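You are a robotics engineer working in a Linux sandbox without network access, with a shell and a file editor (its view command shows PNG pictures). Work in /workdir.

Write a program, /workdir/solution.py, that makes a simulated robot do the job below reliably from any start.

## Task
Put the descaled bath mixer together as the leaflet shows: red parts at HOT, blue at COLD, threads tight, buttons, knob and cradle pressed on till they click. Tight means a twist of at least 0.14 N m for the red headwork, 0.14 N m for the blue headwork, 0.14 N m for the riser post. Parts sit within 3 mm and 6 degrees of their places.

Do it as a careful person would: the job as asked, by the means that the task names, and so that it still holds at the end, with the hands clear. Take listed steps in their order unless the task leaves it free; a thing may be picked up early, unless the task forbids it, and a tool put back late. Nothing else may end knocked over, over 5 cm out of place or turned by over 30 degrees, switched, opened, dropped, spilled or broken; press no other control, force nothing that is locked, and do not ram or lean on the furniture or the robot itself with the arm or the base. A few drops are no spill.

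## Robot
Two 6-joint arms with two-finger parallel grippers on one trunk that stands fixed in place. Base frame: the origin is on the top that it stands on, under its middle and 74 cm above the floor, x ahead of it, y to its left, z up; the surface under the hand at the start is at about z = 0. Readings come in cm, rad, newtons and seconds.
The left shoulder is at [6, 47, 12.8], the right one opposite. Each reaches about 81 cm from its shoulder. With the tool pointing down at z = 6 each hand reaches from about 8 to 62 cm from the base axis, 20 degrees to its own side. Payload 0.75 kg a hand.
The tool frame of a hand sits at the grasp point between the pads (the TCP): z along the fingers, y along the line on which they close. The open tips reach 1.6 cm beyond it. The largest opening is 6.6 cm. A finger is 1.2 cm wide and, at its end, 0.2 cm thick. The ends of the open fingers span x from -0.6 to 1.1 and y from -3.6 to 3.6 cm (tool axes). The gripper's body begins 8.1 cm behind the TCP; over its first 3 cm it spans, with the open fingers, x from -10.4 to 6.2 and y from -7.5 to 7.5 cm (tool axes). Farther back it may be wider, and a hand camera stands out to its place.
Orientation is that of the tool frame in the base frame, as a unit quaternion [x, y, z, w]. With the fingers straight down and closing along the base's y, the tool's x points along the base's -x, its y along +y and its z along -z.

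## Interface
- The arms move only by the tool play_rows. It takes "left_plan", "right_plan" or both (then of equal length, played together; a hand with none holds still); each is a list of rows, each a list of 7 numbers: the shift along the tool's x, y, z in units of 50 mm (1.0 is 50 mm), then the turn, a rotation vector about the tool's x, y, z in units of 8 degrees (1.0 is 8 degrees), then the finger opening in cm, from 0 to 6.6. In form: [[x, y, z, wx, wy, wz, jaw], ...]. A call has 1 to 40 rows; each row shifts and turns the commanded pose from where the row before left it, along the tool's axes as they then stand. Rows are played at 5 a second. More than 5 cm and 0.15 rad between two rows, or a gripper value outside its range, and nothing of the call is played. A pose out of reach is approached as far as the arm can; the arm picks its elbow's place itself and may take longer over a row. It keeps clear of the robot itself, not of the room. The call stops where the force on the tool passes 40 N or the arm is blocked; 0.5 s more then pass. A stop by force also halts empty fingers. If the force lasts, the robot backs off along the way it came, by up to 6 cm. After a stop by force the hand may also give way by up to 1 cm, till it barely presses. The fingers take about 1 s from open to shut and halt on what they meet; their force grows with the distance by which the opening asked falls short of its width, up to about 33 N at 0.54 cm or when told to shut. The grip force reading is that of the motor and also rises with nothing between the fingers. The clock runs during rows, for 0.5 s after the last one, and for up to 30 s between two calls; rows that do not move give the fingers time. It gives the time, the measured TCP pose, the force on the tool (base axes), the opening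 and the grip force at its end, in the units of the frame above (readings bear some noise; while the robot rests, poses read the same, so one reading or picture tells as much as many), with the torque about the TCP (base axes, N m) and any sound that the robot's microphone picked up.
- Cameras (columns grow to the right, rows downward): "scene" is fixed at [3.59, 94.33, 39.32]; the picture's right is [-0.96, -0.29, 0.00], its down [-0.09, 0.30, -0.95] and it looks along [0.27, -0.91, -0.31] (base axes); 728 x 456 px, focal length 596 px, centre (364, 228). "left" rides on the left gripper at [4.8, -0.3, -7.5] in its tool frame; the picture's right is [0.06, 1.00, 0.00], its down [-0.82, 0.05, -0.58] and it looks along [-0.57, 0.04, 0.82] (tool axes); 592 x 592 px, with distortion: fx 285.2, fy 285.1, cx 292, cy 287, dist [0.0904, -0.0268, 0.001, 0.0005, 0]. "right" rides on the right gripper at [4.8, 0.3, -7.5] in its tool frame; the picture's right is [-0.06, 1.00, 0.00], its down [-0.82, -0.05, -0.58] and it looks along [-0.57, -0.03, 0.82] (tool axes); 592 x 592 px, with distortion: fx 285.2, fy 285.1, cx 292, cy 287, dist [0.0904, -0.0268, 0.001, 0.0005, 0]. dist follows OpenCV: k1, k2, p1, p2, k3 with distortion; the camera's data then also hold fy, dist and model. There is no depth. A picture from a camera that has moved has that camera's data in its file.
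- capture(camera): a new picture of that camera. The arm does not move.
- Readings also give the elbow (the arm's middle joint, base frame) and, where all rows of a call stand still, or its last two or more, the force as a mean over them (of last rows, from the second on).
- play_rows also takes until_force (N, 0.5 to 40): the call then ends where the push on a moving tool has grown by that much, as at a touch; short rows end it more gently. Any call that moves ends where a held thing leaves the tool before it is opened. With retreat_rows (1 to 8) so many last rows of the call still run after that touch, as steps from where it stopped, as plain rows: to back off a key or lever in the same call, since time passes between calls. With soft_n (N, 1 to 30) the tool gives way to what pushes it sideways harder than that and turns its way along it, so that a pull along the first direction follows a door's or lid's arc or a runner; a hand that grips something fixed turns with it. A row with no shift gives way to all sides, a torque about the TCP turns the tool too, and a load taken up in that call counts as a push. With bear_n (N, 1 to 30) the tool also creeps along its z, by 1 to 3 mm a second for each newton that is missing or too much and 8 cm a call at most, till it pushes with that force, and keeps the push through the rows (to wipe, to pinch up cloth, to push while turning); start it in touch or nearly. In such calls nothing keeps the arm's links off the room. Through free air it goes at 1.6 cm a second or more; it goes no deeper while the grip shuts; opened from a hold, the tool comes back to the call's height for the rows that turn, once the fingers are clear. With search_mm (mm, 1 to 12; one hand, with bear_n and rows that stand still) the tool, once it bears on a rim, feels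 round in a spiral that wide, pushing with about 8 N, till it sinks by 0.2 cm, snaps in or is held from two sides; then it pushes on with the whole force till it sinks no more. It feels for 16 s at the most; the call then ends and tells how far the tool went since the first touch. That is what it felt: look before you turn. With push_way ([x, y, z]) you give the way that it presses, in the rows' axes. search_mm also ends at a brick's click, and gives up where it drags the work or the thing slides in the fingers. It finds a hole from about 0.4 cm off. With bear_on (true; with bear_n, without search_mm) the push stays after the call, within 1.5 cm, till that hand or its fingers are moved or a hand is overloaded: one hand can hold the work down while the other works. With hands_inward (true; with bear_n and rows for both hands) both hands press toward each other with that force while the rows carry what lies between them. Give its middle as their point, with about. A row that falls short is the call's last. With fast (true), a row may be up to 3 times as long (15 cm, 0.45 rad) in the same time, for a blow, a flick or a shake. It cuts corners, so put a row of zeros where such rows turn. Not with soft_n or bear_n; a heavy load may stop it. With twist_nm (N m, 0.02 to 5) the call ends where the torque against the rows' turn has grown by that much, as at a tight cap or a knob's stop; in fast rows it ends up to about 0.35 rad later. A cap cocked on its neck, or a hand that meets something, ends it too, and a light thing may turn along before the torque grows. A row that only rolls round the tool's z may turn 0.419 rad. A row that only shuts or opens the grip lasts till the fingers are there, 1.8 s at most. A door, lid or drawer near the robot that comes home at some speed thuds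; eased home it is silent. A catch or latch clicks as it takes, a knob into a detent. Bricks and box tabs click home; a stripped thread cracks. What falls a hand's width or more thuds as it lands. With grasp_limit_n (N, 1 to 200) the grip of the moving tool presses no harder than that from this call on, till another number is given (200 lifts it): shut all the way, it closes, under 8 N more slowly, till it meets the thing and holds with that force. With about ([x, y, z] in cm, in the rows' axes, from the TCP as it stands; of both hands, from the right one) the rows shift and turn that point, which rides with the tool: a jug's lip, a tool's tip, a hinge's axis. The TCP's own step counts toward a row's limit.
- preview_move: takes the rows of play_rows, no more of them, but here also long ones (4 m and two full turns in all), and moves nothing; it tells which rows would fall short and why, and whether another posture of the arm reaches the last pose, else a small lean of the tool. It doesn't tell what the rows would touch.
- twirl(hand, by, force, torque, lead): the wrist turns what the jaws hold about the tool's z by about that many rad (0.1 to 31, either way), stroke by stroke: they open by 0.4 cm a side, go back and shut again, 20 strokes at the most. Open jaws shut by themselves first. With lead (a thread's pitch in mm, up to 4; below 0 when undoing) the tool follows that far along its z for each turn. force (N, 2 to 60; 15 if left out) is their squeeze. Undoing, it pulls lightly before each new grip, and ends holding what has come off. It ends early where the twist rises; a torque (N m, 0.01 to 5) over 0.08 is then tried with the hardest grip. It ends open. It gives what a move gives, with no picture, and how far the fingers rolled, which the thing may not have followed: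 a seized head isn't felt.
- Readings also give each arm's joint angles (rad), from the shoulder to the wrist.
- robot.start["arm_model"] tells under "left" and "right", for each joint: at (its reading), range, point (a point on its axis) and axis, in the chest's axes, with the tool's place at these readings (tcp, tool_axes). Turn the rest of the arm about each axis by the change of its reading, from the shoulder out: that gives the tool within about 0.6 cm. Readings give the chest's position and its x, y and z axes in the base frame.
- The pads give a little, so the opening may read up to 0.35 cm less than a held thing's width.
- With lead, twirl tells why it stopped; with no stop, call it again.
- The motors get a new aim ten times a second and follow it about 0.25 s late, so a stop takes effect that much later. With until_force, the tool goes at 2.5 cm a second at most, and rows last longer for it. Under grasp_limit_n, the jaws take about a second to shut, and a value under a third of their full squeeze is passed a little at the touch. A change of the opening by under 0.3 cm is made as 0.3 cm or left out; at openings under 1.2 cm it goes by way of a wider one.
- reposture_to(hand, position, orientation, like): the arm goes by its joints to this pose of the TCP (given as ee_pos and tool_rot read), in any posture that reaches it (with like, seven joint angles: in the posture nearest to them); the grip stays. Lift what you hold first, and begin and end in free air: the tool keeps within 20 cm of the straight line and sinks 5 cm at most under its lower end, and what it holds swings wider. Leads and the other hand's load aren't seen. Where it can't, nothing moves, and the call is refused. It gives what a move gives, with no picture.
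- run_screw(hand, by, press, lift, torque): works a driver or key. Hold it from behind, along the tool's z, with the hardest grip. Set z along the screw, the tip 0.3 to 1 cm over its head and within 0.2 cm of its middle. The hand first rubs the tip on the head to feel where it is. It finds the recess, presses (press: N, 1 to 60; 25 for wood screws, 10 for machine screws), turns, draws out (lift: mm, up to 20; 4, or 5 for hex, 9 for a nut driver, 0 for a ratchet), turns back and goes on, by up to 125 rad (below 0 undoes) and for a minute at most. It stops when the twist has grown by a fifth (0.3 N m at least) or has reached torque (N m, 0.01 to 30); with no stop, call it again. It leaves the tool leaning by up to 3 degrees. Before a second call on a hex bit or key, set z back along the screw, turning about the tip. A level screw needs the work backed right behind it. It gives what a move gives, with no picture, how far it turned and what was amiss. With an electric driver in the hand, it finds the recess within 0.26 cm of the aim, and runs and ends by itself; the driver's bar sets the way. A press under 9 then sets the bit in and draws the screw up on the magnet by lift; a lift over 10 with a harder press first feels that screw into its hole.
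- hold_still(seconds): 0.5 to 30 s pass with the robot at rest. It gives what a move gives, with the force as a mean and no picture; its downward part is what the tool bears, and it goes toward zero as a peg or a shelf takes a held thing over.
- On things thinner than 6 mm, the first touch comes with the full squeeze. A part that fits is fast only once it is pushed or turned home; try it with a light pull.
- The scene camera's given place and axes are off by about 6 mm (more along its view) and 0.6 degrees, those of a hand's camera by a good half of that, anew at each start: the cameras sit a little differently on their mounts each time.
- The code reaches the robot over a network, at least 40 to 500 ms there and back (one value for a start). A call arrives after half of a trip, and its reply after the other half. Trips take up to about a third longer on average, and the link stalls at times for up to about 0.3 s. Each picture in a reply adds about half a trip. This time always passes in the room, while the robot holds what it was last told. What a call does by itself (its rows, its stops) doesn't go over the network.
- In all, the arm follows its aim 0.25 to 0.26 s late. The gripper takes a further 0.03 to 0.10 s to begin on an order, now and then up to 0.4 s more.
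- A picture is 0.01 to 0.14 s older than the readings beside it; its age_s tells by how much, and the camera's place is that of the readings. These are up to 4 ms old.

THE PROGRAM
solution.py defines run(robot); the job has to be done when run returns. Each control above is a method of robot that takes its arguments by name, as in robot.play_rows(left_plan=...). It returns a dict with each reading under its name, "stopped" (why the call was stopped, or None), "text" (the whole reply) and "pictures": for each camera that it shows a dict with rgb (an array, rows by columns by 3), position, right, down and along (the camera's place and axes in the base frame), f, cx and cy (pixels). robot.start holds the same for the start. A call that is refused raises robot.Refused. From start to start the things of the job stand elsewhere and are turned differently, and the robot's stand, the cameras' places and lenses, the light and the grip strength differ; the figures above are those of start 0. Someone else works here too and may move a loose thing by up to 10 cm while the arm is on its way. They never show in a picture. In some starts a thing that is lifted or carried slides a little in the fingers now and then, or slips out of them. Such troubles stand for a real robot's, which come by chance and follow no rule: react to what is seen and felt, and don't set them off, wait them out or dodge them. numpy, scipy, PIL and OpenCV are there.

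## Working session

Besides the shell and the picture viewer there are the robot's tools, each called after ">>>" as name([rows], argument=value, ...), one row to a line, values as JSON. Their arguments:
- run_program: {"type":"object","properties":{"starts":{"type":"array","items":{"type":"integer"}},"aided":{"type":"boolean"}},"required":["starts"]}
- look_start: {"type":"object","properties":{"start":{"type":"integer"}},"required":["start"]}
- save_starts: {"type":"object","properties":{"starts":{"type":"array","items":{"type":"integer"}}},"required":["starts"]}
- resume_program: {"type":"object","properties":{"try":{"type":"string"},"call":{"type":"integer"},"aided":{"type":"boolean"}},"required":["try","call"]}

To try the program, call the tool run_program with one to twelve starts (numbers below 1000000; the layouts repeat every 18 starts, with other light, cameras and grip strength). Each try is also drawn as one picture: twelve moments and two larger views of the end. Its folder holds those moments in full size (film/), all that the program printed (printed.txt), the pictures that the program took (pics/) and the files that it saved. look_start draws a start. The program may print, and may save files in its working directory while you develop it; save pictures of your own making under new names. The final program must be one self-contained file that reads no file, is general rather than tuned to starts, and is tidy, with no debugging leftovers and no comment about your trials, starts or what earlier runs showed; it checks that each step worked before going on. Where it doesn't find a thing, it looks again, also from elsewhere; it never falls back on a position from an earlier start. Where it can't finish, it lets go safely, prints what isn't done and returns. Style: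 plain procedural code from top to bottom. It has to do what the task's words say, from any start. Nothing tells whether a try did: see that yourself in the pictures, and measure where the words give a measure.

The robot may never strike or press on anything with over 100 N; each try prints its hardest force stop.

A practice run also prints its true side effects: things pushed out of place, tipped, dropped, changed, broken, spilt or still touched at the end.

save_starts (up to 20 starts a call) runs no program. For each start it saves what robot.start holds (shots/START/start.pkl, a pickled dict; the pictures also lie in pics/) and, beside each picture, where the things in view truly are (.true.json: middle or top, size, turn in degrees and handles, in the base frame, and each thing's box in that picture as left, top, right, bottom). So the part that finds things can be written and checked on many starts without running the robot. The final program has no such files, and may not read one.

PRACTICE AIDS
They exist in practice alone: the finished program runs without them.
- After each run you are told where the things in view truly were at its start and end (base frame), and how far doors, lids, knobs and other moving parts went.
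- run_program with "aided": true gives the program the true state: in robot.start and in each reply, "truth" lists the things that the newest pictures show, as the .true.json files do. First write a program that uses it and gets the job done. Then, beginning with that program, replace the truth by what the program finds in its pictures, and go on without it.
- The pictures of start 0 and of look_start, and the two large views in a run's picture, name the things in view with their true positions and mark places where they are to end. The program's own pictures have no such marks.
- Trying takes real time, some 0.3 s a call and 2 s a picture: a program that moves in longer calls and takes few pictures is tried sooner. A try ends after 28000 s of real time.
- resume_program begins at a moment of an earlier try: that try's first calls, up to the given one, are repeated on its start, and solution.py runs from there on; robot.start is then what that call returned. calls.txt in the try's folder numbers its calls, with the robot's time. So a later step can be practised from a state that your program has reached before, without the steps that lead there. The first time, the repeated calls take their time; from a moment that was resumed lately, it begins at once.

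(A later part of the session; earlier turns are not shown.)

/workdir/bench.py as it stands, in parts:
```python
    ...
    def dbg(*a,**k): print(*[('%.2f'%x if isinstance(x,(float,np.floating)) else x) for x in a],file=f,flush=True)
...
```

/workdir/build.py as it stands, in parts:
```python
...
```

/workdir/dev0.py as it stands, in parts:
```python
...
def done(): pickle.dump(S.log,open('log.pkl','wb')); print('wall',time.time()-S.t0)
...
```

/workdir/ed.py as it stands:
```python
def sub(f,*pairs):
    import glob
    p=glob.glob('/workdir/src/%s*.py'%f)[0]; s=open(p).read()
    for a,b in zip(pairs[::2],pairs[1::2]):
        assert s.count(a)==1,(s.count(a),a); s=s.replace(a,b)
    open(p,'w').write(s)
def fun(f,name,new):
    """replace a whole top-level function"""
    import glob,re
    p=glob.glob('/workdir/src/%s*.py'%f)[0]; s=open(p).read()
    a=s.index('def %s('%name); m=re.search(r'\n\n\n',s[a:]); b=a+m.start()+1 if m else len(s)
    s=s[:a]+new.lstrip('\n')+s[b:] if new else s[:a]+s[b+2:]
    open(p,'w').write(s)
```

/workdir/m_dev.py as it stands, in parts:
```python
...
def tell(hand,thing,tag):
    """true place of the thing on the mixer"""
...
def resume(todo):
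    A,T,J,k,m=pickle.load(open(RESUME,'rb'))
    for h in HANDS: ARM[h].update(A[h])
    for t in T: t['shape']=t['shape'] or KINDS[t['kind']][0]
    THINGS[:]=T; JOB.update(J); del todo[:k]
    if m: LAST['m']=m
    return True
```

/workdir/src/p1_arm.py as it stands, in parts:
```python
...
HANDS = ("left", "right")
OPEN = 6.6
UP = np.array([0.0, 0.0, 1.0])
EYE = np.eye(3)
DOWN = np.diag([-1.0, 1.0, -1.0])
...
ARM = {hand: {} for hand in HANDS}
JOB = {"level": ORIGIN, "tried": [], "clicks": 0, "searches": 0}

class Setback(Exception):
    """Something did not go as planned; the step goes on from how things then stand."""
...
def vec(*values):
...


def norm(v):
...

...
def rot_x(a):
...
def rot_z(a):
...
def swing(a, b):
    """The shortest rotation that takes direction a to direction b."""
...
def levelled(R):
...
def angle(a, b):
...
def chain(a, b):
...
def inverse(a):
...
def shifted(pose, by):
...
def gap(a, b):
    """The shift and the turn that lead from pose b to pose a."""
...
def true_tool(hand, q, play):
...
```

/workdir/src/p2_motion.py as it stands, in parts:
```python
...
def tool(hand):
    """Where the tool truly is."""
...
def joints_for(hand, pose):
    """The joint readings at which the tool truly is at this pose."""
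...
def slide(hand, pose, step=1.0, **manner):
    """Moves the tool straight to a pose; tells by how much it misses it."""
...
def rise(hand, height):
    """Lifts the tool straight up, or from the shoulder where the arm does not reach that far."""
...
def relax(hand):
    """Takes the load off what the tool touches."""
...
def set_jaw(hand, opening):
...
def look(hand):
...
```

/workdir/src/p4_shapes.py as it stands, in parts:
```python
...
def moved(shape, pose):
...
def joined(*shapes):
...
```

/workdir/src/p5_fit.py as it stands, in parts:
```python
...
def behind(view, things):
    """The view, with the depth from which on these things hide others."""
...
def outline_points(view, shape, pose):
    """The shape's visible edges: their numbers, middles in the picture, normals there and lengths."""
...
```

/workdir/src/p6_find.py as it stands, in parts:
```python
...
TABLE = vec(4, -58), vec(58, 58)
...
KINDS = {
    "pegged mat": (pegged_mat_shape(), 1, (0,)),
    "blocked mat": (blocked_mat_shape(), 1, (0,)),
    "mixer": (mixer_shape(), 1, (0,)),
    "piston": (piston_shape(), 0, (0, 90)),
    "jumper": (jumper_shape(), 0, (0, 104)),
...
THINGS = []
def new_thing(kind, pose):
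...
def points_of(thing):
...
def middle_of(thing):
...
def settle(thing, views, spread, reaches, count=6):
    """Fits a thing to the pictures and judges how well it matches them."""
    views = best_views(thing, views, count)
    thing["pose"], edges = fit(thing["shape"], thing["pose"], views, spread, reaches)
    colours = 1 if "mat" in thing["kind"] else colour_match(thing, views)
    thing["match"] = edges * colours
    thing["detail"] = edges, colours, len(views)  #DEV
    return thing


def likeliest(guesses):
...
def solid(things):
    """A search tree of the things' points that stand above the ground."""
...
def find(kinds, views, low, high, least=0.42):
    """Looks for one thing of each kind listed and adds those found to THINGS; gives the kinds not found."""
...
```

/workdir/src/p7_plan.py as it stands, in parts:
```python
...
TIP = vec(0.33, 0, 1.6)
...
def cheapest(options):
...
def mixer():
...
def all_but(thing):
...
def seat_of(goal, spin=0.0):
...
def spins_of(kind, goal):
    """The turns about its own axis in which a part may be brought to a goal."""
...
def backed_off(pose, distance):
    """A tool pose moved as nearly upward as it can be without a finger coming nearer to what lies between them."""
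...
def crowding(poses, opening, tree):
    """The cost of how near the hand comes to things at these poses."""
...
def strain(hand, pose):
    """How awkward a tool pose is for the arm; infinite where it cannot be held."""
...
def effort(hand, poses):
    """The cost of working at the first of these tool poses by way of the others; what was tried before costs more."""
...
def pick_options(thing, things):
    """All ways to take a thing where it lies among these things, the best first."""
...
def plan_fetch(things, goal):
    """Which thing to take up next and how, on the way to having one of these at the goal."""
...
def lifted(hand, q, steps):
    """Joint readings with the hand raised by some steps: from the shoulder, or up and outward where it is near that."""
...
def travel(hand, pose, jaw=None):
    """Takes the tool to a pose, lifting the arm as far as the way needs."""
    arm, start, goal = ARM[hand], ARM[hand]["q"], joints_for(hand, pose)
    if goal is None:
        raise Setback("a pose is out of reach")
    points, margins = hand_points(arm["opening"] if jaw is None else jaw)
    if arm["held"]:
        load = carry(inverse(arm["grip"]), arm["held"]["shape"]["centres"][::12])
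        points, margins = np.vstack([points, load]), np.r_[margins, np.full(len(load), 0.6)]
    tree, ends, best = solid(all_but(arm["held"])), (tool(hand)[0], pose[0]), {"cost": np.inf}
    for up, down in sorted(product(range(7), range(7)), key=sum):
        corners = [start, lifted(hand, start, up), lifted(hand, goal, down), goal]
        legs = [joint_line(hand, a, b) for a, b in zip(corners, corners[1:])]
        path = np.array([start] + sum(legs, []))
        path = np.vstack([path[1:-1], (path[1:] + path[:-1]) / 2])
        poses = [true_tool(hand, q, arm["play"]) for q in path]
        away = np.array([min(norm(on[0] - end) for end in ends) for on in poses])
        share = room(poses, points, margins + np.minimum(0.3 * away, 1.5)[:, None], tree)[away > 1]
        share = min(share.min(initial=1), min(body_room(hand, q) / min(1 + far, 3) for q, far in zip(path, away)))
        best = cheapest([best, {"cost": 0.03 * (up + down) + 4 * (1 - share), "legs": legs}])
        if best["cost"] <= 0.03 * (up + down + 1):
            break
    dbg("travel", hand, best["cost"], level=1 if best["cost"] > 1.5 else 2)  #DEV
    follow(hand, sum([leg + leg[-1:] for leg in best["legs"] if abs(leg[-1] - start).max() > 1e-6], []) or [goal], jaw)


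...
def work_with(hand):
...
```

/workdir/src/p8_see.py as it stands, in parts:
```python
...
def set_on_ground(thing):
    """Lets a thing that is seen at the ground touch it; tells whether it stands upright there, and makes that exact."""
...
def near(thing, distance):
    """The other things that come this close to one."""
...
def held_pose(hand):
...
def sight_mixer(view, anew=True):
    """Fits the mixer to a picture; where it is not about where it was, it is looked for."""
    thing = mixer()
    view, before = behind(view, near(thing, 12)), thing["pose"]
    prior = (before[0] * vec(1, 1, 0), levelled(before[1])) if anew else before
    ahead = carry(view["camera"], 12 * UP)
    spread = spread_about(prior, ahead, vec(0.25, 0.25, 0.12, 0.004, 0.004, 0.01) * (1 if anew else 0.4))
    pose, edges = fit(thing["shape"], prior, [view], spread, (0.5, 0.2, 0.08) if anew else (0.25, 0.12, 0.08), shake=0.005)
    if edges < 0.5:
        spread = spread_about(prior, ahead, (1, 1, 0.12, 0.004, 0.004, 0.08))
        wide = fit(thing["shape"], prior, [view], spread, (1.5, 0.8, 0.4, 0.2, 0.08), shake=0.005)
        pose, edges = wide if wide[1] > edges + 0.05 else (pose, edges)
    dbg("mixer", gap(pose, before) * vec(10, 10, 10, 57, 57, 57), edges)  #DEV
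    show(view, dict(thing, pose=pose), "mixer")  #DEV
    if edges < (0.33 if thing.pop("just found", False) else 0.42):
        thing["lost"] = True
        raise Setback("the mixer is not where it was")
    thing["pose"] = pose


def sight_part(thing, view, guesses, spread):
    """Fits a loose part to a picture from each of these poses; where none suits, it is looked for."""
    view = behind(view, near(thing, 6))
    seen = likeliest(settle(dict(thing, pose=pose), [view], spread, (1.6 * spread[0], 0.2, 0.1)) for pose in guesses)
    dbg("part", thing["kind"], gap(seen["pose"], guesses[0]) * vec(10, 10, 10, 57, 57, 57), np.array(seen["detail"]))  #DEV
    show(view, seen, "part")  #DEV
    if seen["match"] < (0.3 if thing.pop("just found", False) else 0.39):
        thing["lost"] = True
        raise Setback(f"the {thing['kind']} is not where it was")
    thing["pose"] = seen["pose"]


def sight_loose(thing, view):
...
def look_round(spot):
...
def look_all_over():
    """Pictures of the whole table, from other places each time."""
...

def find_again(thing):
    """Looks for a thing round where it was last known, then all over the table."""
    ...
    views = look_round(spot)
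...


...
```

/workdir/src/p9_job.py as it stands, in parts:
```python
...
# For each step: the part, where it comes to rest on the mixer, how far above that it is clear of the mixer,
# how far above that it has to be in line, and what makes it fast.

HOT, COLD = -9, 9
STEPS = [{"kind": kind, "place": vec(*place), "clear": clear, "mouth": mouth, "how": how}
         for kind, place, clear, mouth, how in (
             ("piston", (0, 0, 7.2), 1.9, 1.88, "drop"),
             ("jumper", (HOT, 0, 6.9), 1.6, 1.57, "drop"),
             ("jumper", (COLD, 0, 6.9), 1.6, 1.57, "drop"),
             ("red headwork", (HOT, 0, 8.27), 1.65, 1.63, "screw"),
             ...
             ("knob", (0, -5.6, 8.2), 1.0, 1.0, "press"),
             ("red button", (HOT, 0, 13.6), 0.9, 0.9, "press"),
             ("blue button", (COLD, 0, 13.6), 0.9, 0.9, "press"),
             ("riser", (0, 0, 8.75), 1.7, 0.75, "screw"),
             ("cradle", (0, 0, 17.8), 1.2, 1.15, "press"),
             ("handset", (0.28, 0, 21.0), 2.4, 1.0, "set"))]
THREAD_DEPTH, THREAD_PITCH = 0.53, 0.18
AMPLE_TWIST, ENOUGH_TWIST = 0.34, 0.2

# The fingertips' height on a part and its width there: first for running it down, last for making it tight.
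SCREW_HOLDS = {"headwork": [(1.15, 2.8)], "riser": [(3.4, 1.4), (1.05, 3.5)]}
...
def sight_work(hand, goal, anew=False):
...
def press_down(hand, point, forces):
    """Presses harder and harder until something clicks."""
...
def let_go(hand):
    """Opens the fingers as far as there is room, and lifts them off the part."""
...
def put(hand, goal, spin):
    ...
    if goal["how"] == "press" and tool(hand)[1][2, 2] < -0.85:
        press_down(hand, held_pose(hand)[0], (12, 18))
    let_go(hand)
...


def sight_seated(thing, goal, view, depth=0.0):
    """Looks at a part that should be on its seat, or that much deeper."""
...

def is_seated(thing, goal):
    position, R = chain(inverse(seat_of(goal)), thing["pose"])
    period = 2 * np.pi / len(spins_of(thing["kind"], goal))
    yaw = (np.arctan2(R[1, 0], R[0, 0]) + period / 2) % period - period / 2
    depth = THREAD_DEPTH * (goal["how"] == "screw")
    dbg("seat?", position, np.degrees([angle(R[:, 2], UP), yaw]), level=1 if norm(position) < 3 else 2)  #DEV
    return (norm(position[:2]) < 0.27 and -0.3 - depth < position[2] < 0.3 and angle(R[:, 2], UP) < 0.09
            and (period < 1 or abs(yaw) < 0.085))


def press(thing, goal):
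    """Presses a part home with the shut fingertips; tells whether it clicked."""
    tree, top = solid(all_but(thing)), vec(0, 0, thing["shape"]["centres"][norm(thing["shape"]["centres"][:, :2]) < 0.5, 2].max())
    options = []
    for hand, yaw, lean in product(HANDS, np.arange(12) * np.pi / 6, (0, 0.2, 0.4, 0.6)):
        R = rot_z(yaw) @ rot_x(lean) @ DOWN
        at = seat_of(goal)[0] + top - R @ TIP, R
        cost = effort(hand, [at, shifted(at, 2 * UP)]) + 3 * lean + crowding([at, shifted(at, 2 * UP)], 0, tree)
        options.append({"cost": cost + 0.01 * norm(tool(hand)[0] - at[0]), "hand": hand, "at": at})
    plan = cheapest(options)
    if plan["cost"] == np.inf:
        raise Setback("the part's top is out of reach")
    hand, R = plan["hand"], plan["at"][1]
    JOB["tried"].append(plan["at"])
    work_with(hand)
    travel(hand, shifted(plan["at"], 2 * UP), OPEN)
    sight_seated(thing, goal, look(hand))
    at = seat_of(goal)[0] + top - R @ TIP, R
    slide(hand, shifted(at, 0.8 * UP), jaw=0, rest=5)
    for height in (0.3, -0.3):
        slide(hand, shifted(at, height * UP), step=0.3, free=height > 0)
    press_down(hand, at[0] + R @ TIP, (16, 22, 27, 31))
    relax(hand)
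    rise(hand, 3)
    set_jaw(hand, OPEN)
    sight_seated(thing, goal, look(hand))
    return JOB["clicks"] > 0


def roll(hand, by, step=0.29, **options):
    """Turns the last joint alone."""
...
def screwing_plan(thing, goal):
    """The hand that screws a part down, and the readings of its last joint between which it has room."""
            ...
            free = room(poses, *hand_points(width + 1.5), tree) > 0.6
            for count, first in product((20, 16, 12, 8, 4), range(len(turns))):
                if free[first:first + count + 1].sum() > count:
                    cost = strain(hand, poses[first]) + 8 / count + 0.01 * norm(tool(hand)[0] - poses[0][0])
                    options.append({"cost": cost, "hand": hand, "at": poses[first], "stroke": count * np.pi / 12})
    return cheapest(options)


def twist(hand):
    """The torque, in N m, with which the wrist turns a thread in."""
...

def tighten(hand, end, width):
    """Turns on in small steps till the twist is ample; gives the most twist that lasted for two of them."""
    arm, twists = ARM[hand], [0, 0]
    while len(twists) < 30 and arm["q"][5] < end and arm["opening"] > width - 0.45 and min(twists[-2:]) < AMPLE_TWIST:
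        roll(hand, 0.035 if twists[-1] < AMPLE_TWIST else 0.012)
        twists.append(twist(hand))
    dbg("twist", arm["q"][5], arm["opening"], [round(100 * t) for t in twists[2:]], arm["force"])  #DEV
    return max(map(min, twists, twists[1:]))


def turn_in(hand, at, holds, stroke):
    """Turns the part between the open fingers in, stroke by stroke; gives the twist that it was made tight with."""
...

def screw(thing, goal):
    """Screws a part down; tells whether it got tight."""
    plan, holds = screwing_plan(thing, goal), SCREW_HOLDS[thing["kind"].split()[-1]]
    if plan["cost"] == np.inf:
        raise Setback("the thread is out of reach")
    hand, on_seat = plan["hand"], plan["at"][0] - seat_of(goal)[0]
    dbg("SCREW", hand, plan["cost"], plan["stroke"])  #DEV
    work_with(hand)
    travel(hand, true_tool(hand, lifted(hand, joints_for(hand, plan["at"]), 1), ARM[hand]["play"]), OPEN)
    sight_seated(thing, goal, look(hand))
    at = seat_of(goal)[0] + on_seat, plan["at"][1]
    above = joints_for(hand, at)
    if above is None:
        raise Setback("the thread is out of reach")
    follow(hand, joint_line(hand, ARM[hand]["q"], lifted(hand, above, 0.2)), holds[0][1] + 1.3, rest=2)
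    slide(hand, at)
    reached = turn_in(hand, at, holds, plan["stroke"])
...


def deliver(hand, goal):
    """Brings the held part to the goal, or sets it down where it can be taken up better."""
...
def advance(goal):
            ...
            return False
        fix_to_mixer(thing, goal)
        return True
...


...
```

```bash
cd /workdir && cp -r src old/src_013 && python3 - <<'EOF'
from ed import *
sub('p1','"clicks": 0, "searches": 0}','"clicks": 0, "searches": 0, "fitted": {}}')
sub('p7','''solid(all_but(arm["held"])), (tool(hand)[0], pose[0]), {"cost": np.inf}''','''solid(all_but(arm["held"])), (tool(hand), pose), {"cost": np.inf}''',
'''away = np.array([min(norm(on[0] - end) for end in ends) for on in poses])''',
'''away = np.array([min(norm(on[0] - end[0]) + 3 * norm(norm(on[1] - end[1])) for end in ends) for on in poses])''')
sub('p6','''    thing["match"] = edges * colours
''','''    thing.update(edges=edges, match=edges * colours)
''')
sub('p8','''    view, before = behind(view, near(thing, 12)), thing["pose"]
''','''    view, before = behind(view, near(thing, 12)), thing["pose"]
    if len(outline_points(view, thing["shape"], before)[0]) < 40:
        return
''',
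'''    if seen["match"] < (0.3 if thing.pop("just found", False) else 0.39):''','''    if max(seen["match"], seen["edges"] - 0.2) < (0.3 if thing.pop("just found", False) else 0.41):''')
fun('p8','find_again','''def lined_up(views):
    """The views, with their cameras so placed that they agree on where the mixer is."""
    cameras = []
    for view in views:
        sight_mixer(view)
        cameras.append(chain(inverse(mixer()["pose"]), view["camera"]))
    return [dict(view, camera=chain(mixer()["pose"], camera)) for view, camera in zip(views, cameras)]


def find_again(thing):
    """Looks for a thing round where it was last known, then all over the table."""
    kind, spot, (position, R) = thing["kind"], middle_of(thing), thing["pose"]
    on_mixer = position[2] > 6 and norm((position - mixer()["pose"][0])[:2]) < 12
    views = lined_up(look_round(spot)) if on_mixer else look_round(spot)
    hidden = [behind(view, near(thing, 6)) for view in views]
    tilt, drops = (0.01, [0]) if kind == "mixer" else (0.25, np.arange(0, min(spot[2], 4), 0.7))
    spins = np.arange(0.2, 2 * np.pi / KINDS[kind][1], 0.2) if on_mixer and KINDS[kind][1] else []
    guesses = [(position - drop * UP, R) for drop in drops] + [(position, R @ rot_z(spin)) for spin in spins]
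    seen = likeliest(settle(dict(thing, pose=pose), hidden, [0.6] * 3 + [tilt, tilt, 0.2], (0.7, 0.35, 0.15)) for pose in guesses)
    dbg("AGAIN", kind, len(views), seen["pose"][0] - thing["pose"][0], np.array(seen["detail"]))  #DEV
    THINGS[:] = all_but(thing)
    reach = (14 if seen["match"] < 0.52 else 3) + norm(points_of(thing) - spot).max()
    if views and not find([kind], views, spot[:2] - reach, spot[:2] + reach, 0.48):
        seen = likeliest([seen, THINGS.pop()])
    if seen["match"] < 0.42 and not find([kind], views + look_all_over(), *TABLE):
        seen = THINGS.pop()
    dbg("FOUND", kind, middle_of(seen), np.degrees(angle(seen["pose"][1][:, 2], UP)), seen["match"])  #DEV
    if seen["match"] >= 0.42 or kind == "mixer":
        for other in [other for other in THINGS if kind == "mixer" and other["pose"][0][2] > 6]:
            other["pose"] = chain(seen["pose"], chain(inverse(thing["pose"]), other["pose"]))
        thing.update({"pose": seen["pose"], "lost": seen["match"] < 0.42, "just found": True})
        set_on_ground(thing)
        THINGS.append(thing)
''')
sub('p9','''# how far above that it has to be in line, and what makes it fast.
''','''# how far above that it has to be in line, and what makes it fast.  A step that comes twice is checked again.
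''','''             ("red button", (HOT, 0, 13.6), 0.9, 0.9, "press"),
             ("blue button", (COLD, 0, 13.6), 0.9, 0.9, "press"),
''','''             ("red button", (HOT, 0, 13.6), 0.9, 0.9, "press"),
             ("handle", (HOT, 0, 11.6), 2.9, 2.9, "set"),
             ("blue button", (COLD, 0, 13.6), 0.9, 0.9, "press"),
             ("handle", (COLD, 0, 11.6), 2.9, 2.9, "set"),
''','("handset", (0.28, 0, 21.0), 2.4, 1.0, "set")','("handset", (0.28, 0, 20.9), 2.5, 1.1, "set")',
'0.34, 0.2\n','0.34, 0.235\n',
'held_pose(hand)[0], (12, 18))','held_pose(hand)[0], (12, 18, 24))')
fun('p9','take','''def grasp(plan):
    """Takes hold of a part."""
    thing, hand, grip = plan["thing"], plan["hand"], plan["grip"]
    arm, opening = ARM[hand], plan["width"] + plan["spare"]
    JOB["tried"].append(plan["at"])
    work_with(hand)
    travel(hand, backed_off(plan["at"], 5), OPEN)
    on_thing = chain(inverse(thing["pose"]), plan["at"])
    sight_loose(thing, look(hand))
    tell(None, thing, "take")  #DEV
    at = chain(thing["pose"], on_thing)
    slide(hand, backed_off(at, 2.5), jaw=opening, rest=2)
    for enough in (0.15, 0.25, 0.4):
        miss = slide(hand, at, free=False)
        if norm(miss) < enough or miss[2] > 0.7:
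            break
    dbg("at part", 10 * miss, arm["force"])  #DEV
    if norm(miss) > 0.4:
        raise Setback("something is in the fingers' way")
    position, R = chain(inverse(tool(hand)), chain(at, inverse(grip)))
    set_jaw(hand, 0)
    dbg("opening", arm["opening"])  #DEV
    if not max(plan["width"] - 0.6, 0.25) < arm["opening"] < plan["width"] + 0.45:
        set_jaw(hand, opening)
        thing["lost"] = True
        raise Setback("the fingers did not shut on the part")
    centre, axis = position + R @ plan["point"], R @ plan["axis"]
    R = swing(axis, axis * vec(1, 0, 1)) @ R
    arm.update(held=thing, plan=plan, squeezed=arm["opening"], grip=inverse((centre * vec(1, 0, 1) - R @ plan["point"], R)))


def take(things, goal):
    """Takes up one of these parts, or first what is in its way, and lifts it clear."""
    plan = plan_fetch(things, goal)
    dbg("PLAN", goal["kind"], plan["cost"], *([] if plan["cost"] == np.inf else [plan["thing"]["kind"], "direct" if "place" in plan["goal"] else "relay", plan["hand"], plan["key"], middle_of(plan["thing"])]))  #DEV
    if plan["cost"] == np.inf:
        things[0]["lost"] = True
        raise Setback(f"there is no way to take the {goal['kind']}")
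    grasp(plan)
    rise(plan["hand"], 7 if plan["thing"]["pose"][0][2] > 6 else 4)
''')
fun('p9','is_seated','''def is_seated(thing, goal):
    position, R = chain(inverse(seat_of(goal)), thing["pose"])
    height = position[2] - np.clip(position[2], -THREAD_DEPTH * (goal["how"] == "screw"), 0.12 * (goal["how"] == "drop"))
    limits = vec(0.27, 0.3, 0.06 + 0.1 / norm(thing["shape"]["centres"]).max())
    dbg("seat?", position, np.degrees([angle(R[:, 2], UP), out_of_line(thing, goal)]))  #DEV
    clicked = goal["how"] == "press" and JOB["clicks"]
    return (vec(norm(position[:2]), abs(height), angle(R[:, 2], UP)) < limits * (2 if clicked else 1)).all()


def out_of_line(thing, goal):
    """How far a part with arms is turned about its own axis from the nearest way in which it is to stand."""
    R, period = seat_of(goal)[1].T @ thing["pose"][1], 2 * np.pi / len(spins_of(thing["kind"], goal))
    return ((np.arctan2(R[1, 0], R[0, 0]) + period / 2) % period - period / 2) * (period > 1)


def turn_into_line(thing, goal):
    """Turns a part on its seat."""
    tree, options = solid(all_but(thing)), []
    for option in pick_options(thing, THINGS):
        hand, end = option["hand"], chain(chain(thing["pose"], (0 * UP, rot_z(-out_of_line(thing, goal)))), option["grip"])
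        if strain(hand, end) < np.inf and abs(joints_for(hand, end) - joints_for(hand, option["at"])).max() < 2:
            cost = option["cost"] + strain(hand, end) + crowding([end], option["width"] + 1, tree)
            options.append(dict(option, cost=cost + 0.01 * norm(tool(hand)[0] - end[0]), thing=thing, goal=goal, spin=0))
    plan = cheapest(options)
    dbg("TURN", thing["kind"], plan["cost"], np.degrees(out_of_line(thing, goal)))  #DEV
    if plan["cost"] == np.inf:
        raise Setback(f"there is no way to turn the {thing['kind']}")
    hand = plan["hand"]
    grasp(plan)
    sight_work(hand, goal, anew=True)
    thing["pose"] = held_pose(hand)
    slide(hand, chain(chain(thing["pose"], (0 * UP, rot_z(-out_of_line(thing, goal)))), ARM[hand]["grip"]), free=False)
    let_go(hand)
    sight_seated(thing, goal, look(hand))
''')
fun('p9','press','''def press(thing, goal):
    """Presses a part home with the shut fingertips."""
    tree, points, options = solid(THINGS), thing["shape"]["centres"], []
    top = points[norm(points[:, :2]) < 0.5, 2].max()
    hover = points[:, 2].max() - top + 2
    for hand, yaw, lean in product(HANDS, np.arange(12) * np.pi / 6, (0, 0.2, 0.4, 0.6)):
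        R = rot_z(yaw) @ rot_x(lean) @ DOWN
        at = seat_of(goal)[0] + top * UP - R @ TIP, R
        cost = effort(hand, [at, shifted(at, hover * UP)]) + 3 * lean + crowding([shifted(at, 0.6 * UP)], 0, tree)
        options.append({"cost": cost + 0.01 * norm(gap(tool(hand), at) * vec(1, 1, 1, 5, 5, 5)), "hand": hand, "at": at})
    plan = cheapest(options)
    dbg("PRESS", plan["cost"], plan["hand"], plan["at"][1][:, 2])  #DEV
    if plan["cost"] == np.inf:
        raise Setback("the part's top is out of reach")
    hand, R = plan["hand"], plan["at"][1]
    JOB["tried"].append(plan["at"])
    work_with(hand)
    travel(hand, shifted(plan["at"], hover * UP), OPEN)
    sight_seated(thing, goal, look(hand))
    at = seat_of(goal)[0] + top * UP - R @ TIP, R
    set_jaw(hand, 0)
    slide(hand, shifted(at, 0.8 * UP))
    for height in (0.3, -0.3):
        slide(hand, shifted(at, height * UP), step=0.3, free=height > 0)
    press_down(hand, at[0] + R @ TIP, (16, 22, 27, 31, 35))
    relax(hand)
    rise(hand, hover + 0.5)
    set_jaw(hand, OPEN)
    sight_seated(thing, goal, look(hand))
''')
sub('p9','''            for count, first in product((20, 16, 12, 8, 4), range(len(turns))):''','''            for count, first in product((21, 17, 13, 9, 5), range(len(turns))):''',
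'''"at": poses[first], "stroke": count * np.pi / 12})''','''"at": poses[first], "ends": turns[[first, first + count]]})''')
fun('p9','tighten','''def tighten(hand, end, width):
    """Turns on in small steps till the twist is ample; gives the most twist that lasted for two of them."""
    arm, twists = ARM[hand], [0, 0]
    while len(twists) < 30 and arm["q"][5] < end and arm["opening"] > width - 0.45 and min(twists[-2:]) < AMPLE_TWIST:
        roll(hand, 0.035 if twists[-1] < AMPLE_TWIST else 0.012)
        twists.append(twist(hand))
        if len(twists) > 7 and np.median(twists[-5:]) < 0.12:
            break
    dbg("twist", arm["q"][5], arm["opening"], [round(100 * t) for t in twists[2:]], arm["force"])  #DEV
    return max(map(min, twists, twists[1:]))
''')
fun('p9','turn_in','''def turn_in(hand, thing, goal, first, last):
    """Turns the part under the hand in, stroke by stroke; gives the twist that it was made tight with."""
    arm, holds = ARM[hand], SCREW_HOLDS[thing["kind"].split()[-1]]
    across = thing["pose"][1][:, 1] @ tool(hand)[1]
    flats, turned, twists, snug = arm["q"][5] + np.arctan2(-across[0], across[1]), 0, [0], False
    for _ in range(int(32 / (last - first)) + 6):
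        height, width = holds[-1 if snug else 0]
        set_jaw(hand, width + 1.3)
        if snug:
            slide(hand, shifted(tool(hand), 0.4 * UP))
        roll(hand, first + (flats - first) % (np.pi / 3) - arm["q"][5])
        sight_mixer(look(hand))
        sunk = THREAD_DEPTH if snug else min(turned / 2 / np.pi * THREAD_PITCH, THREAD_DEPTH)
        at = seat_of(goal)[0] + (height + TIP[2] - sunk) * UP, levelled(tool(hand)[1] @ DOWN) @ DOWN
        if norm(slide(hand, at, step=0.6, free=not snug) / vec(0.1, 0.1, 1 if snug else 0.25)) > 1:
            slide(hand, at, free=not snug)
        set_jaw(hand, 0)
        dbg("stroke", 10 * (tool(hand)[0] - at[0]), arm["opening"], twist(hand), arm["force"])  #DEV
        if arm["opening"] < width - 0.6:
            break
        slide(hand, shifted(tool(hand), -(0.3 if snug else 0.1) * UP), free=False)
        stroke = last - arm["q"][5]
        ran = roll(hand, stroke, 0.09 if snug or turned + stroke > 17 else 0.29, twist_nm=0.12)
        dbg("rolled", ran, stroke - last + arm["q"][5], 10 * (tool(hand)[0] - at[0]), arm["opening"], twist(hand), arm["force"])  #DEV
        if (not ran or twist(hand) > 0.14) and (height, width) == holds[-1]:
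            twists.append(tighten(hand, last + 0.1, width))
        if twists[-1] >= AMPLE_TWIST or sum(vec(*twists) > ENOUGH_TWIST) >= 3:
            break
        flats, turned = arm["q"][5], turned + stroke - last + arm["q"][5]
        snug = len(holds) > 1 and (snug or not ran or turned > 22)
    relax(hand)
    set_jaw(hand, width + 1.3)
    return max(twists)
''')
fun('p9','screw','''def screw(thing, goal):
    """Screws a part down; tells whether it got tight."""
    plan = screwing_plan(thing, goal)
    if plan["cost"] == np.inf:
        raise Setback("the thread is out of reach")
    hand = plan["hand"]
    dbg("SCREW", hand, plan["cost"], plan["ends"])  #DEV
    work_with(hand)
    travel(hand, true_tool(hand, lifted(hand, joints_for(hand, plan["at"]), 1), ARM[hand]["play"]), OPEN)
    sight_seated(thing, goal, look(hand))
    reached = turn_in(hand, thing, goal, *plan["ends"])
    rise(hand, 3.5)
    set_jaw(hand, OPEN)
    sight_seated(thing, goal, look(hand), THREAD_DEPTH)
    return reached > ENOUGH_TWIST and (thing["pose"][0] - seat_of(goal)[0])[2] < 0.3 - THREAD_DEPTH
''')
fun('p9','advance','''def make_fast(thing, goal):
    """Does the next thing that a part on its seat needs; tells whether that was the last."""
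    if abs(out_of_line(thing, goal)) > 0.06:
        turn_into_line(thing, goal)
    elif goal["how"] == "press" and not JOB["clicks"]:
        press(thing, goal)
    elif goal["how"] != "screw" or screw(thing, goal):
        join_to_mixer(thing, goal)
        return True
    return False


def advance(goal):
    """Does the next thing that a step needs; tells whether the step is then done."""
    lost = [thing for thing in [mixer()] + THINGS if thing.get("lost")]
    holding = [hand for hand in HANDS if ARM[hand]["held"]]
    things = [thing for thing in THINGS if thing["kind"] == goal["kind"]]
    begun = [thing for thing in things if norm(thing["pose"][0] - seat_of(goal)[0]) < 4]
    if lost:
        find_again(lost[0])
    elif holding:
        deliver(holding[0], goal)
    elif tuple(goal["place"]) in JOB["fitted"]:
        check_again(goal)
    elif not things:
        find([goal["kind"]], look_all_over() + look_all_over(), *TABLE)
    elif begun and is_seated(begun[0], goal):
        return make_fast(begun[0], goal)
    elif begun and not begun[0].get("just found"):
        find_again(begun[0])
    else:
        take(begun or things, goal)
    return False
''')
fun('p9','fix_to_mixer','''def reshape_mixer():
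    mixer()["shape"] = joined(KINDS["mixer"][0], *[moved(KINDS[kind][0], pose) for kind, pose in JOB["fitted"].values()])


def join_to_mixer(thing, goal):
    """Makes a part that is in place a piece of the mixer's shape."""
    position, R = chain(inverse(mixer()["pose"]), thing["pose"])
    place = goal["place"] - THREAD_DEPTH * (goal["how"] == "screw") * UP
    offset = 0.6 * (position - place) * vec(1, 1, 0) * (goal["kind"] == "jumper")
    JOB["stem", place[0], place[1]] = offset
    JOB["fitted"][tuple(goal["place"])] = thing["kind"], (place + offset, levelled(R))
    THINGS[:] = all_but(thing)
    reshape_mixer()


def check_again(goal):
    """Makes a part that was put in place earlier a thing of its own again, and looks at it."""
    kind, pose = JOB["fitted"].pop(tuple(goal["place"]))
    reshape_mixer()
    THINGS.append(new_thing(kind, chain(mixer()["pose"], pose)))
    sight_seated(THINGS[-1], goal, look(min(HANDS, key=lambda hand: norm(tool(hand)[0] - seat_of(goal)[0]))))
''')
EOF
grep -n "RESUME\|fix_to" src/*.py | head
```

```text
src/p9_job.py:460:        trouble = resume(todo) and None if RESUME else None if survey() else "the mixer was not found"  #DEV
```

```bash
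cd /workdir && python3 - <<'EOF'
s=open('m_dev.py').read()
s=s.replace("THINGS[:]=T; JOB.update(J); del todo[:k]\n","""THINGS[:]=T; JOB.update(J)
    if 'fitted' not in J:
        k+=2*(k>=12); JOB['fitted']={tuple(g['place']):(g['kind'],(g['place']-THREAD_DEPTH*(g['how']=='screw')*UP,EYE)) for g in STEPS[:k]}
    del todo[:k]
""")
open('m_dev.py','w').write(s)
EOF
ls runs/013_start15/state0[67]*; python3 build.py m_dev.py runs/013_start15/state0697.pkl; sed -n 695,699p runs/013_start15/calls.txt
```

```text
runs/013_start15/state0616.pkl
runs/013_start15/state0642.pkl
runs/013_start15/state0648.pkl
runs/013_start15/state0662.pkl
runs/013_start15/state0664.pkl
runs/013_start15/state0673.pkl
runs/013_start15/state0680.pkl
runs/013_start15/state0695.pkl
runs/013_start15/state0697.pkl
runs/013_start15/state0744.pkl
built 2283 lines
695 1349.6 s capture
696 1354.7 s play_rows
697 1354.9 s capture
698 1356.9 s play_rows
699 1360.6 s play_rows
```

```bash
cd /workdir && cat m_dev.py > m_exp.py; cat >> m_exp.py <<'EOF'
S=int(os.getcwd().split('start')[-1])
STEPS[:]=[STEPS[k] for k in ((3,5,7,10,11,14,15,16) if S%2 else (4,6,8,12,13,14,15,16))]
_ool=out_of_line; OFF=[0.0]; SEEN=set()
def out_of_line(thing,goal): return _ool(thing,goal)+OFF[0]
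_mf=make_fast
def make_fast(thing,goal):
    key=id(goal)
    if key not in SEEN and (goal['kind']=='cradle' or goal is STEPS[4]):
        SEEN.add(key); OFF[0]=(0.7 if goal['kind']=='cradle' else 0.25)*(1 if S%3 else -1); R=thing['pose'][1]
        try: turn_into_line(thing,goal)
        finally: OFF[0]=0
        dbg('EXP upset')
        if goal['kind']=='cradle': thing['pose']=thing['pose'][0],R; thing['lost']=True
        return False
    return _mf(thing,goal)
EOF
python3 build.py m_exp.py
```

```text
built 2298 lines
```

>>> run_program(starts=[36,39,41,45,29,48], aided=true)

```text
start 36: the program ran to its end; ended at 701 s after 386 calls; force stops 0; side effects: none; picture: runs/014_start36/film.png
truly, at the start (base frame, cm): bath mixer body middle [33.8, 4.1, 4.6], turned -94.0 degrees; washer jumper middle [31.7, 36.3, 2.3], turned -176.0 degrees; bell shroud middle [47.2, 42.4, 2.0], turned -56.0 degrees; washer jumper middle [36.9, 40.8, 2.3], turned -4.0 degrees; bell shroud middle [42.0, 20.8, 2.2], turned 9.0 degrees; diverter piston middle [31.2, 25.8, 2.4], turned -102.0 degrees; cross handle middle [23.8, -20.8, 1.8], turned -171.0 degrees; cross handle middle [21.1, -31.8, 1.8], turned -76.0 degrees; shower handset middle [39.0, -26.5, 3.4], turned -94.0 degrees; red headwork middle [25.4, 43.2, 1.1], turned 128.0 degrees; red index button middle [26.2, 30.5, 1.5], turned 33.0 degrees; blue headwork middle [47.1, 34.9, 2.1], turned -25.0 degrees; blue index button middle [22.2, 12.6, 0.7], turned -145.0 degrees; diverter knob middle [35.9, 24.3, 1.9], turned 179.0 degrees; riser post middle [32.0, -19.4, 6.2], turned -94.0 degrees; handset cradle middle [31.2, -30.9, 3.1], turned -94.0 degrees
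truly, at the end (base frame, cm): bath mixer body middle [33.7, 4.1, 4.6], turned -94.0 degrees; washer jumper middle [31.7, 36.3, 2.3], turned -176.0 degrees; bell shroud middle [47.2, 42.4, 2.0], turned -56.0 degrees; washer jumper middle [36.9, 40.8, 2.3], turned -4.0 degrees; bell shroud middle [35.4, -5.0, 10.1], turned 41.0 degrees; diverter piston middle [31.2, 25.8, 2.4], turned -102.0 degrees; cross handle middle [23.5, -20.8, 1.8], turned -172.0 degrees; cross handle middle [35.3, -5.0, 12.6], turned -3.0 degrees; shower handset middle [36.1, 5.1, 19.8], turned -94.0 degrees; red headwork middle [25.4, 43.2, 1.1], turned 128.0 degrees; red index button middle [26.2, 30.5, 1.5], turned 33.0 degrees; blue index button middle [35.3, -5.0, 14.3], turned -147.0 degrees; diverter knob middle [35.9, 24.3, 1.9], turned 179.0 degrees; riser post middle [36.0, 4.0, 13.6], turned -48.0 degrees; handset cradle middle [36.0, 4.0, 20.0], turned -93.0 degrees; valve parts board middle [35.7, 32.0, 1.0], turned -94.0 degrees

start 39: the program ran to its end; ended at 772 s after 376 calls; force stops 0; side effects: none; picture: runs/014_start39/film.png
truly, at the start (base frame, cm): bath mixer body middle [35.4, 1.7, 4.6], turned 105.0 degrees; washer jumper middle [12.2, 32.2, 1.7], turned 80.0 degrees; bell shroud middle [24.4, 35.1, 2.4], turned -75.0 degrees; washer jumper middle [28.1, 39.8, 2.3], turned 44.0 degrees; bell shroud middle [26.2, 28.3, 2.4], turned -75.0 degrees; diverter piston middle [32.4, 25.6, 2.4], turned -109.0 degrees; cross handle middle [32.5, -22.5, 1.8], turned -79.0 degrees; cross handle middle [34.1, -30.8, 1.8], turned -79.0 degrees; shower handset middle [47.7, -27.2, 3.4], turned -79.0 degrees; red headwork middle [17.9,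 34.8, 2.1], turned -54.0 degrees; red index button middle [16.0, 25.7, 1.5], turned 135.0 degrees; blue headwork middle [33.1, 33.7, 1.8], turned -36.0 degrees; blue index button middle [20.2, 3.0, 0.7], turned -40.0 degrees; diverter knob middle [25.4, 22.2, 1.9], turned -75.0 degrees; riser post middle [39.1, -22.2, 6.2], turned -79.0 degrees; handset cradle middle [41.3, -33.5, 3.1], turned -79.0 degrees
truly, at the end (base frame, cm): bath mixer body middle [35.4, 1.7, 4.6], turned 105.0 degrees; bell shroud middle [35.3, -7.6, 10.1], turned 174.0 degrees; cross handle middle [32.1, -22.4, 1.8], turned -80.0 degrees; cross handle middle [35.4, -7.6, 12.6], turned 15.0 degrees; shower handset middle [33.4, -0.2, 19.8], turned 105.0 degrees; red index button middle [35.4, -7.6, 14.3], turned 7.0 degrees; blue index button middle [20.2, 3.0, 0.7], turned -40.0 degrees; diverter knob middle [25.4, 22.2, 1.9], turned -75.0 degrees; riser post middle [33.1, 1.1, 13.6], turned 90.0 degrees; handset cradle middle [33.1, 1.1, 20.0], turned -75.0 degrees; valve parts board middle [25.2, 29.6, 1.0], turned -75.0 degrees; orange towel middle [46.1, 50.0, 2.5], its own corners [[44.3, 57.9, 0.5], [37.1, 45.7, 1.5], [56.1, 47.5, 0.3], [41.3, 55.0, 5.4]], 24% lying open; shower parts board middle [39.7, -28.2, 2.2], turned -80.0 degrees

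start 41: the program ran to its end; ended at 771 s after 390 calls; force stops 0; side effects: none; picture: runs/014_start41/film.png
truly, at the start (base frame, cm): bath mixer body middle [33.0, 1.3, 4.6], turned -95.0 degrees; washer jumper middle [26.0, 37.7, 2.3], turned -26.0 degrees; bell shroud middle [34.9, 39.0, 2.4], turned -179.0 degrees; washer jumper middle [34.3, 33.3, 2.3], turned -47.0 degrees; bell shroud middle [35.7, 27.6, 2.4], turned -95.0 degrees; diverter piston middle [41.2, 19.9, 2.4], turned 96.0 degrees; cross handle middle [24.7, -21.1, 1.8], turned -95.0 degrees; cross handle middle [18.2, -33.5, 1.1], turned -65.0 degrees; shower handset middle [38.0, -29.8, 3.4], turned -95.0 degrees; red headwork middle [40.8, 37.3, 2.1], turned -23.0 degrees; red index button middle [22.8, 22.0, 0.7], turned 101.0 degrees; blue headwork middle [26.0, 31.3, 2.1], turned -142.0 degrees; blue index button middle [22.5, 12.7, 0.7], turned 72.0 degrees; diverter knob middle [32.9, 22.2, 1.9], turned -95.0 degrees; riser post middle [33.1, -16.2, 2.6], turned -41.0 degrees; handset cradle middle [30.2, -34.1, 3.1], turned -95.0 degrees
truly, at the end (base frame, cm): bath mixer body middle [32.9, 1.3, 4.6], turned -94.0 degrees; washer jumper middle [26.0, 37.7, 2.3], turned -26.0 degrees; bell shroud middle [34.9, 39.0, 2.4], turned -179.0 degrees; washer jumper middle [34.3, 33.3, 2.3], turned -47.0 degrees; bell shroud middle [36.0, 10.2, 10.1], turned -110.0 degrees; diverter piston middle [41.2, 19.9, 2.4], turned 96.0 degrees; cross handle middle [35.9, 10.1, 12.6], turned -6.0 degrees; cross handle middle [18.2, -33.5, 1.1], turned -67.0 degrees; shower handset middle [35.4, 2.4, 19.8], turned -94.0 degrees; red index button middle [35.9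, 10.1, 14.3], turned 73.0 degrees; blue headwork middle [26.0, 31.3, 2.1], turned -142.0 degrees; blue index button middle [22.5, 12.7, 0.7], turned 72.0 degrees; diverter knob middle [32.9, 22.2, 1.9], turned -95.0 degrees; riser post middle [35.2, 1.2, 13.6], turned -146.0 degrees; handset cradle middle [35.2, 1.2, 20.0], turned -94.0 degrees; shower parts board middle [30.3, -28.7, 2.2], turned -95.0 degrees

start 45: the program ran to its end; ended at 798 s after 396 calls; force stops 0; side effects: none; picture: runs/014_start45/film.png
truly, at the start (base frame, cm): bath mixer body middle [30.3, 2.1, 4.6], turned -85.0 degrees; washer jumper middle [36.3, 31.6, 2.3], turned -98.0 degrees; bell shroud middle [17.4, 37.1, 2.4], turned -29.0 degrees; washer jumper middle [23.3, 37.1, 2.3], turned -65.0 degrees; bell shroud middle [25.8, 21.9, 2.4], turned -87.0 degrees; diverter piston middle [29.1, 30.0, 2.4], turned -69.0 degrees; cross handle middle [24.2, -21.5, 1.8], turned 13.0 degrees; cross handle middle [25.2, -30.1, 1.8], turned 2.0 degrees; shower handset middle [40.5, -27.7, 3.4], turned -85.0 degrees; red headwork middle [37.8, 37.6, 2.1], turned -18.0 degrees; red index button middle [20.5, 26.8, 1.5], turned -85.0 degrees; blue headwork middle [37.0, 24.2, 2.1], turned -166.0 degrees; blue index button middle [20.2, 21.7, 1.5], turned -31.0 degrees; diverter knob middle [31.8, 17.5, 1.0], turned -167.0 degrees; riser post middle [33.0, -16.6, 1.7], turned -33.0 degrees; handset cradle middle [33.5, -33.3, 3.1], turned -85.0 degrees
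truly, at the end (base frame, cm): bath mixer body middle [29.9, 2.5, 4.6], turned -85.0 degrees; washer jumper middle [36.3, 31.6, 2.3], turned -98.0 degrees; bell shroud middle [17.4, 37.1, 2.4], turned -29.0 degrees; washer jumper middle [23.3, 37.1, 2.3], turned -65.0 degrees; bell shroud middle [31.5, 11.6, 10.1], turned -110.0 degrees; diverter piston middle [29.1, 30.0, 2.4], turned -69.0 degrees; cross handle middle [31.5, 11.7, 12.6], turned 94.0 degrees; cross handle middle [24.9, -30.0, 1.8], turned 1.0 degrees; shower handset middle [32.1, 4.2, 19.8], turned -85.0 degrees; red index button middle [31.5, 11.7, 14.3], turned -80.0 degrees; blue headwork middle [37.0, 24.2, 2.1], turned -166.0 degrees; blue index button middle [20.2, 21.7, 1.5], turned -31.0 degrees; diverter knob middle [31.8, 17.5, 1.0], turned -167.0 degrees; riser post middle [32.2, 2.7, 13.6], turned -148.0 degrees; handset cradle middle [32.2, 2.7, 20.0], turned -85.0 degrees; valve parts board middle [27.8, 29.9, 1.0], turned -85.0 degrees

start 29: the program ran to its end; ended at 644 s after 346 calls; force stops 0; side effects: none; picture: runs/014_start29/film.png
truly, at the start (base frame, cm): bath mixer body middle [25.8, 0.8, 4.6], turned -90.0 degrees; washer jumper middle [30.5, 36.8, 2.3], turned 128.0 degrees; bell shroud middle [24.2, 40.5, 2.0], turned 26.0 degrees; washer jumper middle [29.1, 29.9, 2.3], turned 138.0 degrees; bell shroud middle [41.3, 31.9, 2.4], turned 98.0 degrees; diverter piston middle [35.3, 20.6, 2.4], turned -121.0 degrees; cross handle middle [20.7, -24.5, 1.8], turned -91.0 degrees; cross handle middle [17.7, -33.6, 1.8], turned 127.0 degrees; shower handset middle [35.6, -29.9, 3.4], turned -96.0 degrees; red headwork middle [35.8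, 39.5, 2.1], turned 129.0 degrees; red index button middle [24.9, 28.8, 1.5], turned 110.0 degrees; blue headwork middle [40.3, 21.3, 2.1], turned -140.0 degrees; blue index button middle [23.8, 19.2, 1.1], turned 121.0 degrees; diverter knob middle [32.0, 22.2, 1.9], turned -96.0 degrees; riser post middle [29.2, -23.3, 2.1], turned 95.0 degrees; handset cradle middle [27.6, -34.0, 3.1], turned -96.0 degrees
truly, at the end (base frame, cm): bath mixer body middle [25.8, 0.7, 4.6], turned -90.0 degrees; washer jumper middle [30.5, 36.8, 2.3], turned 128.0 degrees; bell shroud middle [24.2, 40.5, 2.0], turned 26.0 degrees; washer jumper middle [29.1, 29.9, 2.3], turned 138.0 degrees; bell shroud middle [28.1, 9.7, 10.1], turned 41.0 degrees; diverter piston middle [35.3, 20.6, 2.4], turned -121.0 degrees; cross handle middle [20.5, -24.5, 1.8], turned -92.0 degrees; cross handle middle [28.1, 9.7, 12.6], turned -91.0 degrees; shower handset middle [28.1, 2.0, 19.8], turned -90.0 degrees; red index button middle [28.1, 9.7, 14.3], turned 93.0 degrees; blue headwork middle [40.3, 21.2, 2.1], turned -139.0 degrees; blue index button middle [23.8, 19.2, 1.1], turned 121.0 degrees; diverter knob middle [32.0, 22.2, 1.9], turned -96.0 degrees; riser post middle [28.1, 0.7, 13.6], turned -57.0 degrees; handset cradle middle [28.1, 0.7, 20.0], turned -89.0 degrees; shower parts board middle [28.0, -28.6, 2.2], turned -97.0 degrees

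start 48: the program ran to its end; ended at 1031 s after 490 calls; force stops 0; side effects: none; picture: runs/014_start48/film.png
truly, at the start (base frame, cm): bath mixer body middle [30.2, -4.0, 4.6], turned -173.0 degrees; washer jumper middle [37.1, 22.4, 2.3], turned -34.0 degrees; bell shroud middle [41.7, 17.1, 2.1], turned 96.0 degrees; washer jumper middle [26.0, 25.5, 2.3], turned 88.0 degrees; bell shroud middle [31.3, 24.0, 2.4], turned -82.0 degrees; diverter piston middle [32.9, 34.5, 2.4], turned 112.0 degrees; cross handle middle [27.9, -18.3, 1.0], turned -53.0 degrees; cross handle middle [32.3, -35.7, 1.8], turned -81.0 degrees; shower handset middle [46.0, -32.4, 3.4], turned -81.0 degrees; red headwork middle [48.8, 29.3, 1.3], turned -95.0 degrees; red index button middle [21.0, 22.9, 1.5], turned 44.0 degrees; blue headwork middle [42.9, 25.4, 1.0], turned 22.0 degrees; blue index button middle [21.6, 11.6, 0.7], turned -64.0 degrees; diverter knob middle [29.8, 18.0, 1.9], turned -82.0 degrees; riser post middle [38.3, -30.3, 2.1], turned -143.0 degrees; handset cradle middle [39.4, -38.5, 3.1], turned -81.0 degrees
truly, at the end (base frame, cm): bath mixer body middle [30.1, -3.9, 4.6], turned -173.0 degrees; washer jumper middle [37.1, 22.4, 2.3], turned -34.0 degrees; bell shroud middle [41.7, 17.1, 2.1], turned 96.0 degrees; washer jumper middle [26.0, 25.5, 2.3], turned 88.0 degrees; bell shroud middle [21.5, -7.4, 10.1], turned -20.0 degrees; cross handle middle [27.9, -18.3, 1.0], turned -53.0 degrees; cross handle middle [21.5, -7.3, 12.6], turned -82.0 degrees; shower handset middle [31.9, -6.1, 19.8], turned -173.0 degrees; red headwork middle [48.8, 29.3, 1.3], turned -95.0 degrees; red index button middle [21.0,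 22.9, 1.5], turned 44.0 degrees; blue headwork middle [21.5, -7.3, 11.1], turned -171.0 degrees; blue index button middle [21.5, -7.3, 14.3], turned -74.0 degrees; diverter knob middle [29.8, 18.0, 1.9], turned -82.0 degrees; riser post middle [30.4, -6.3, 13.6], turned 168.0 degrees; handset cradle middle [30.4, -6.3, 20.0], turned -174.0 degrees; shower parts board middle [38.2, -33.2, 2.2], turned -81.0 degrees
```

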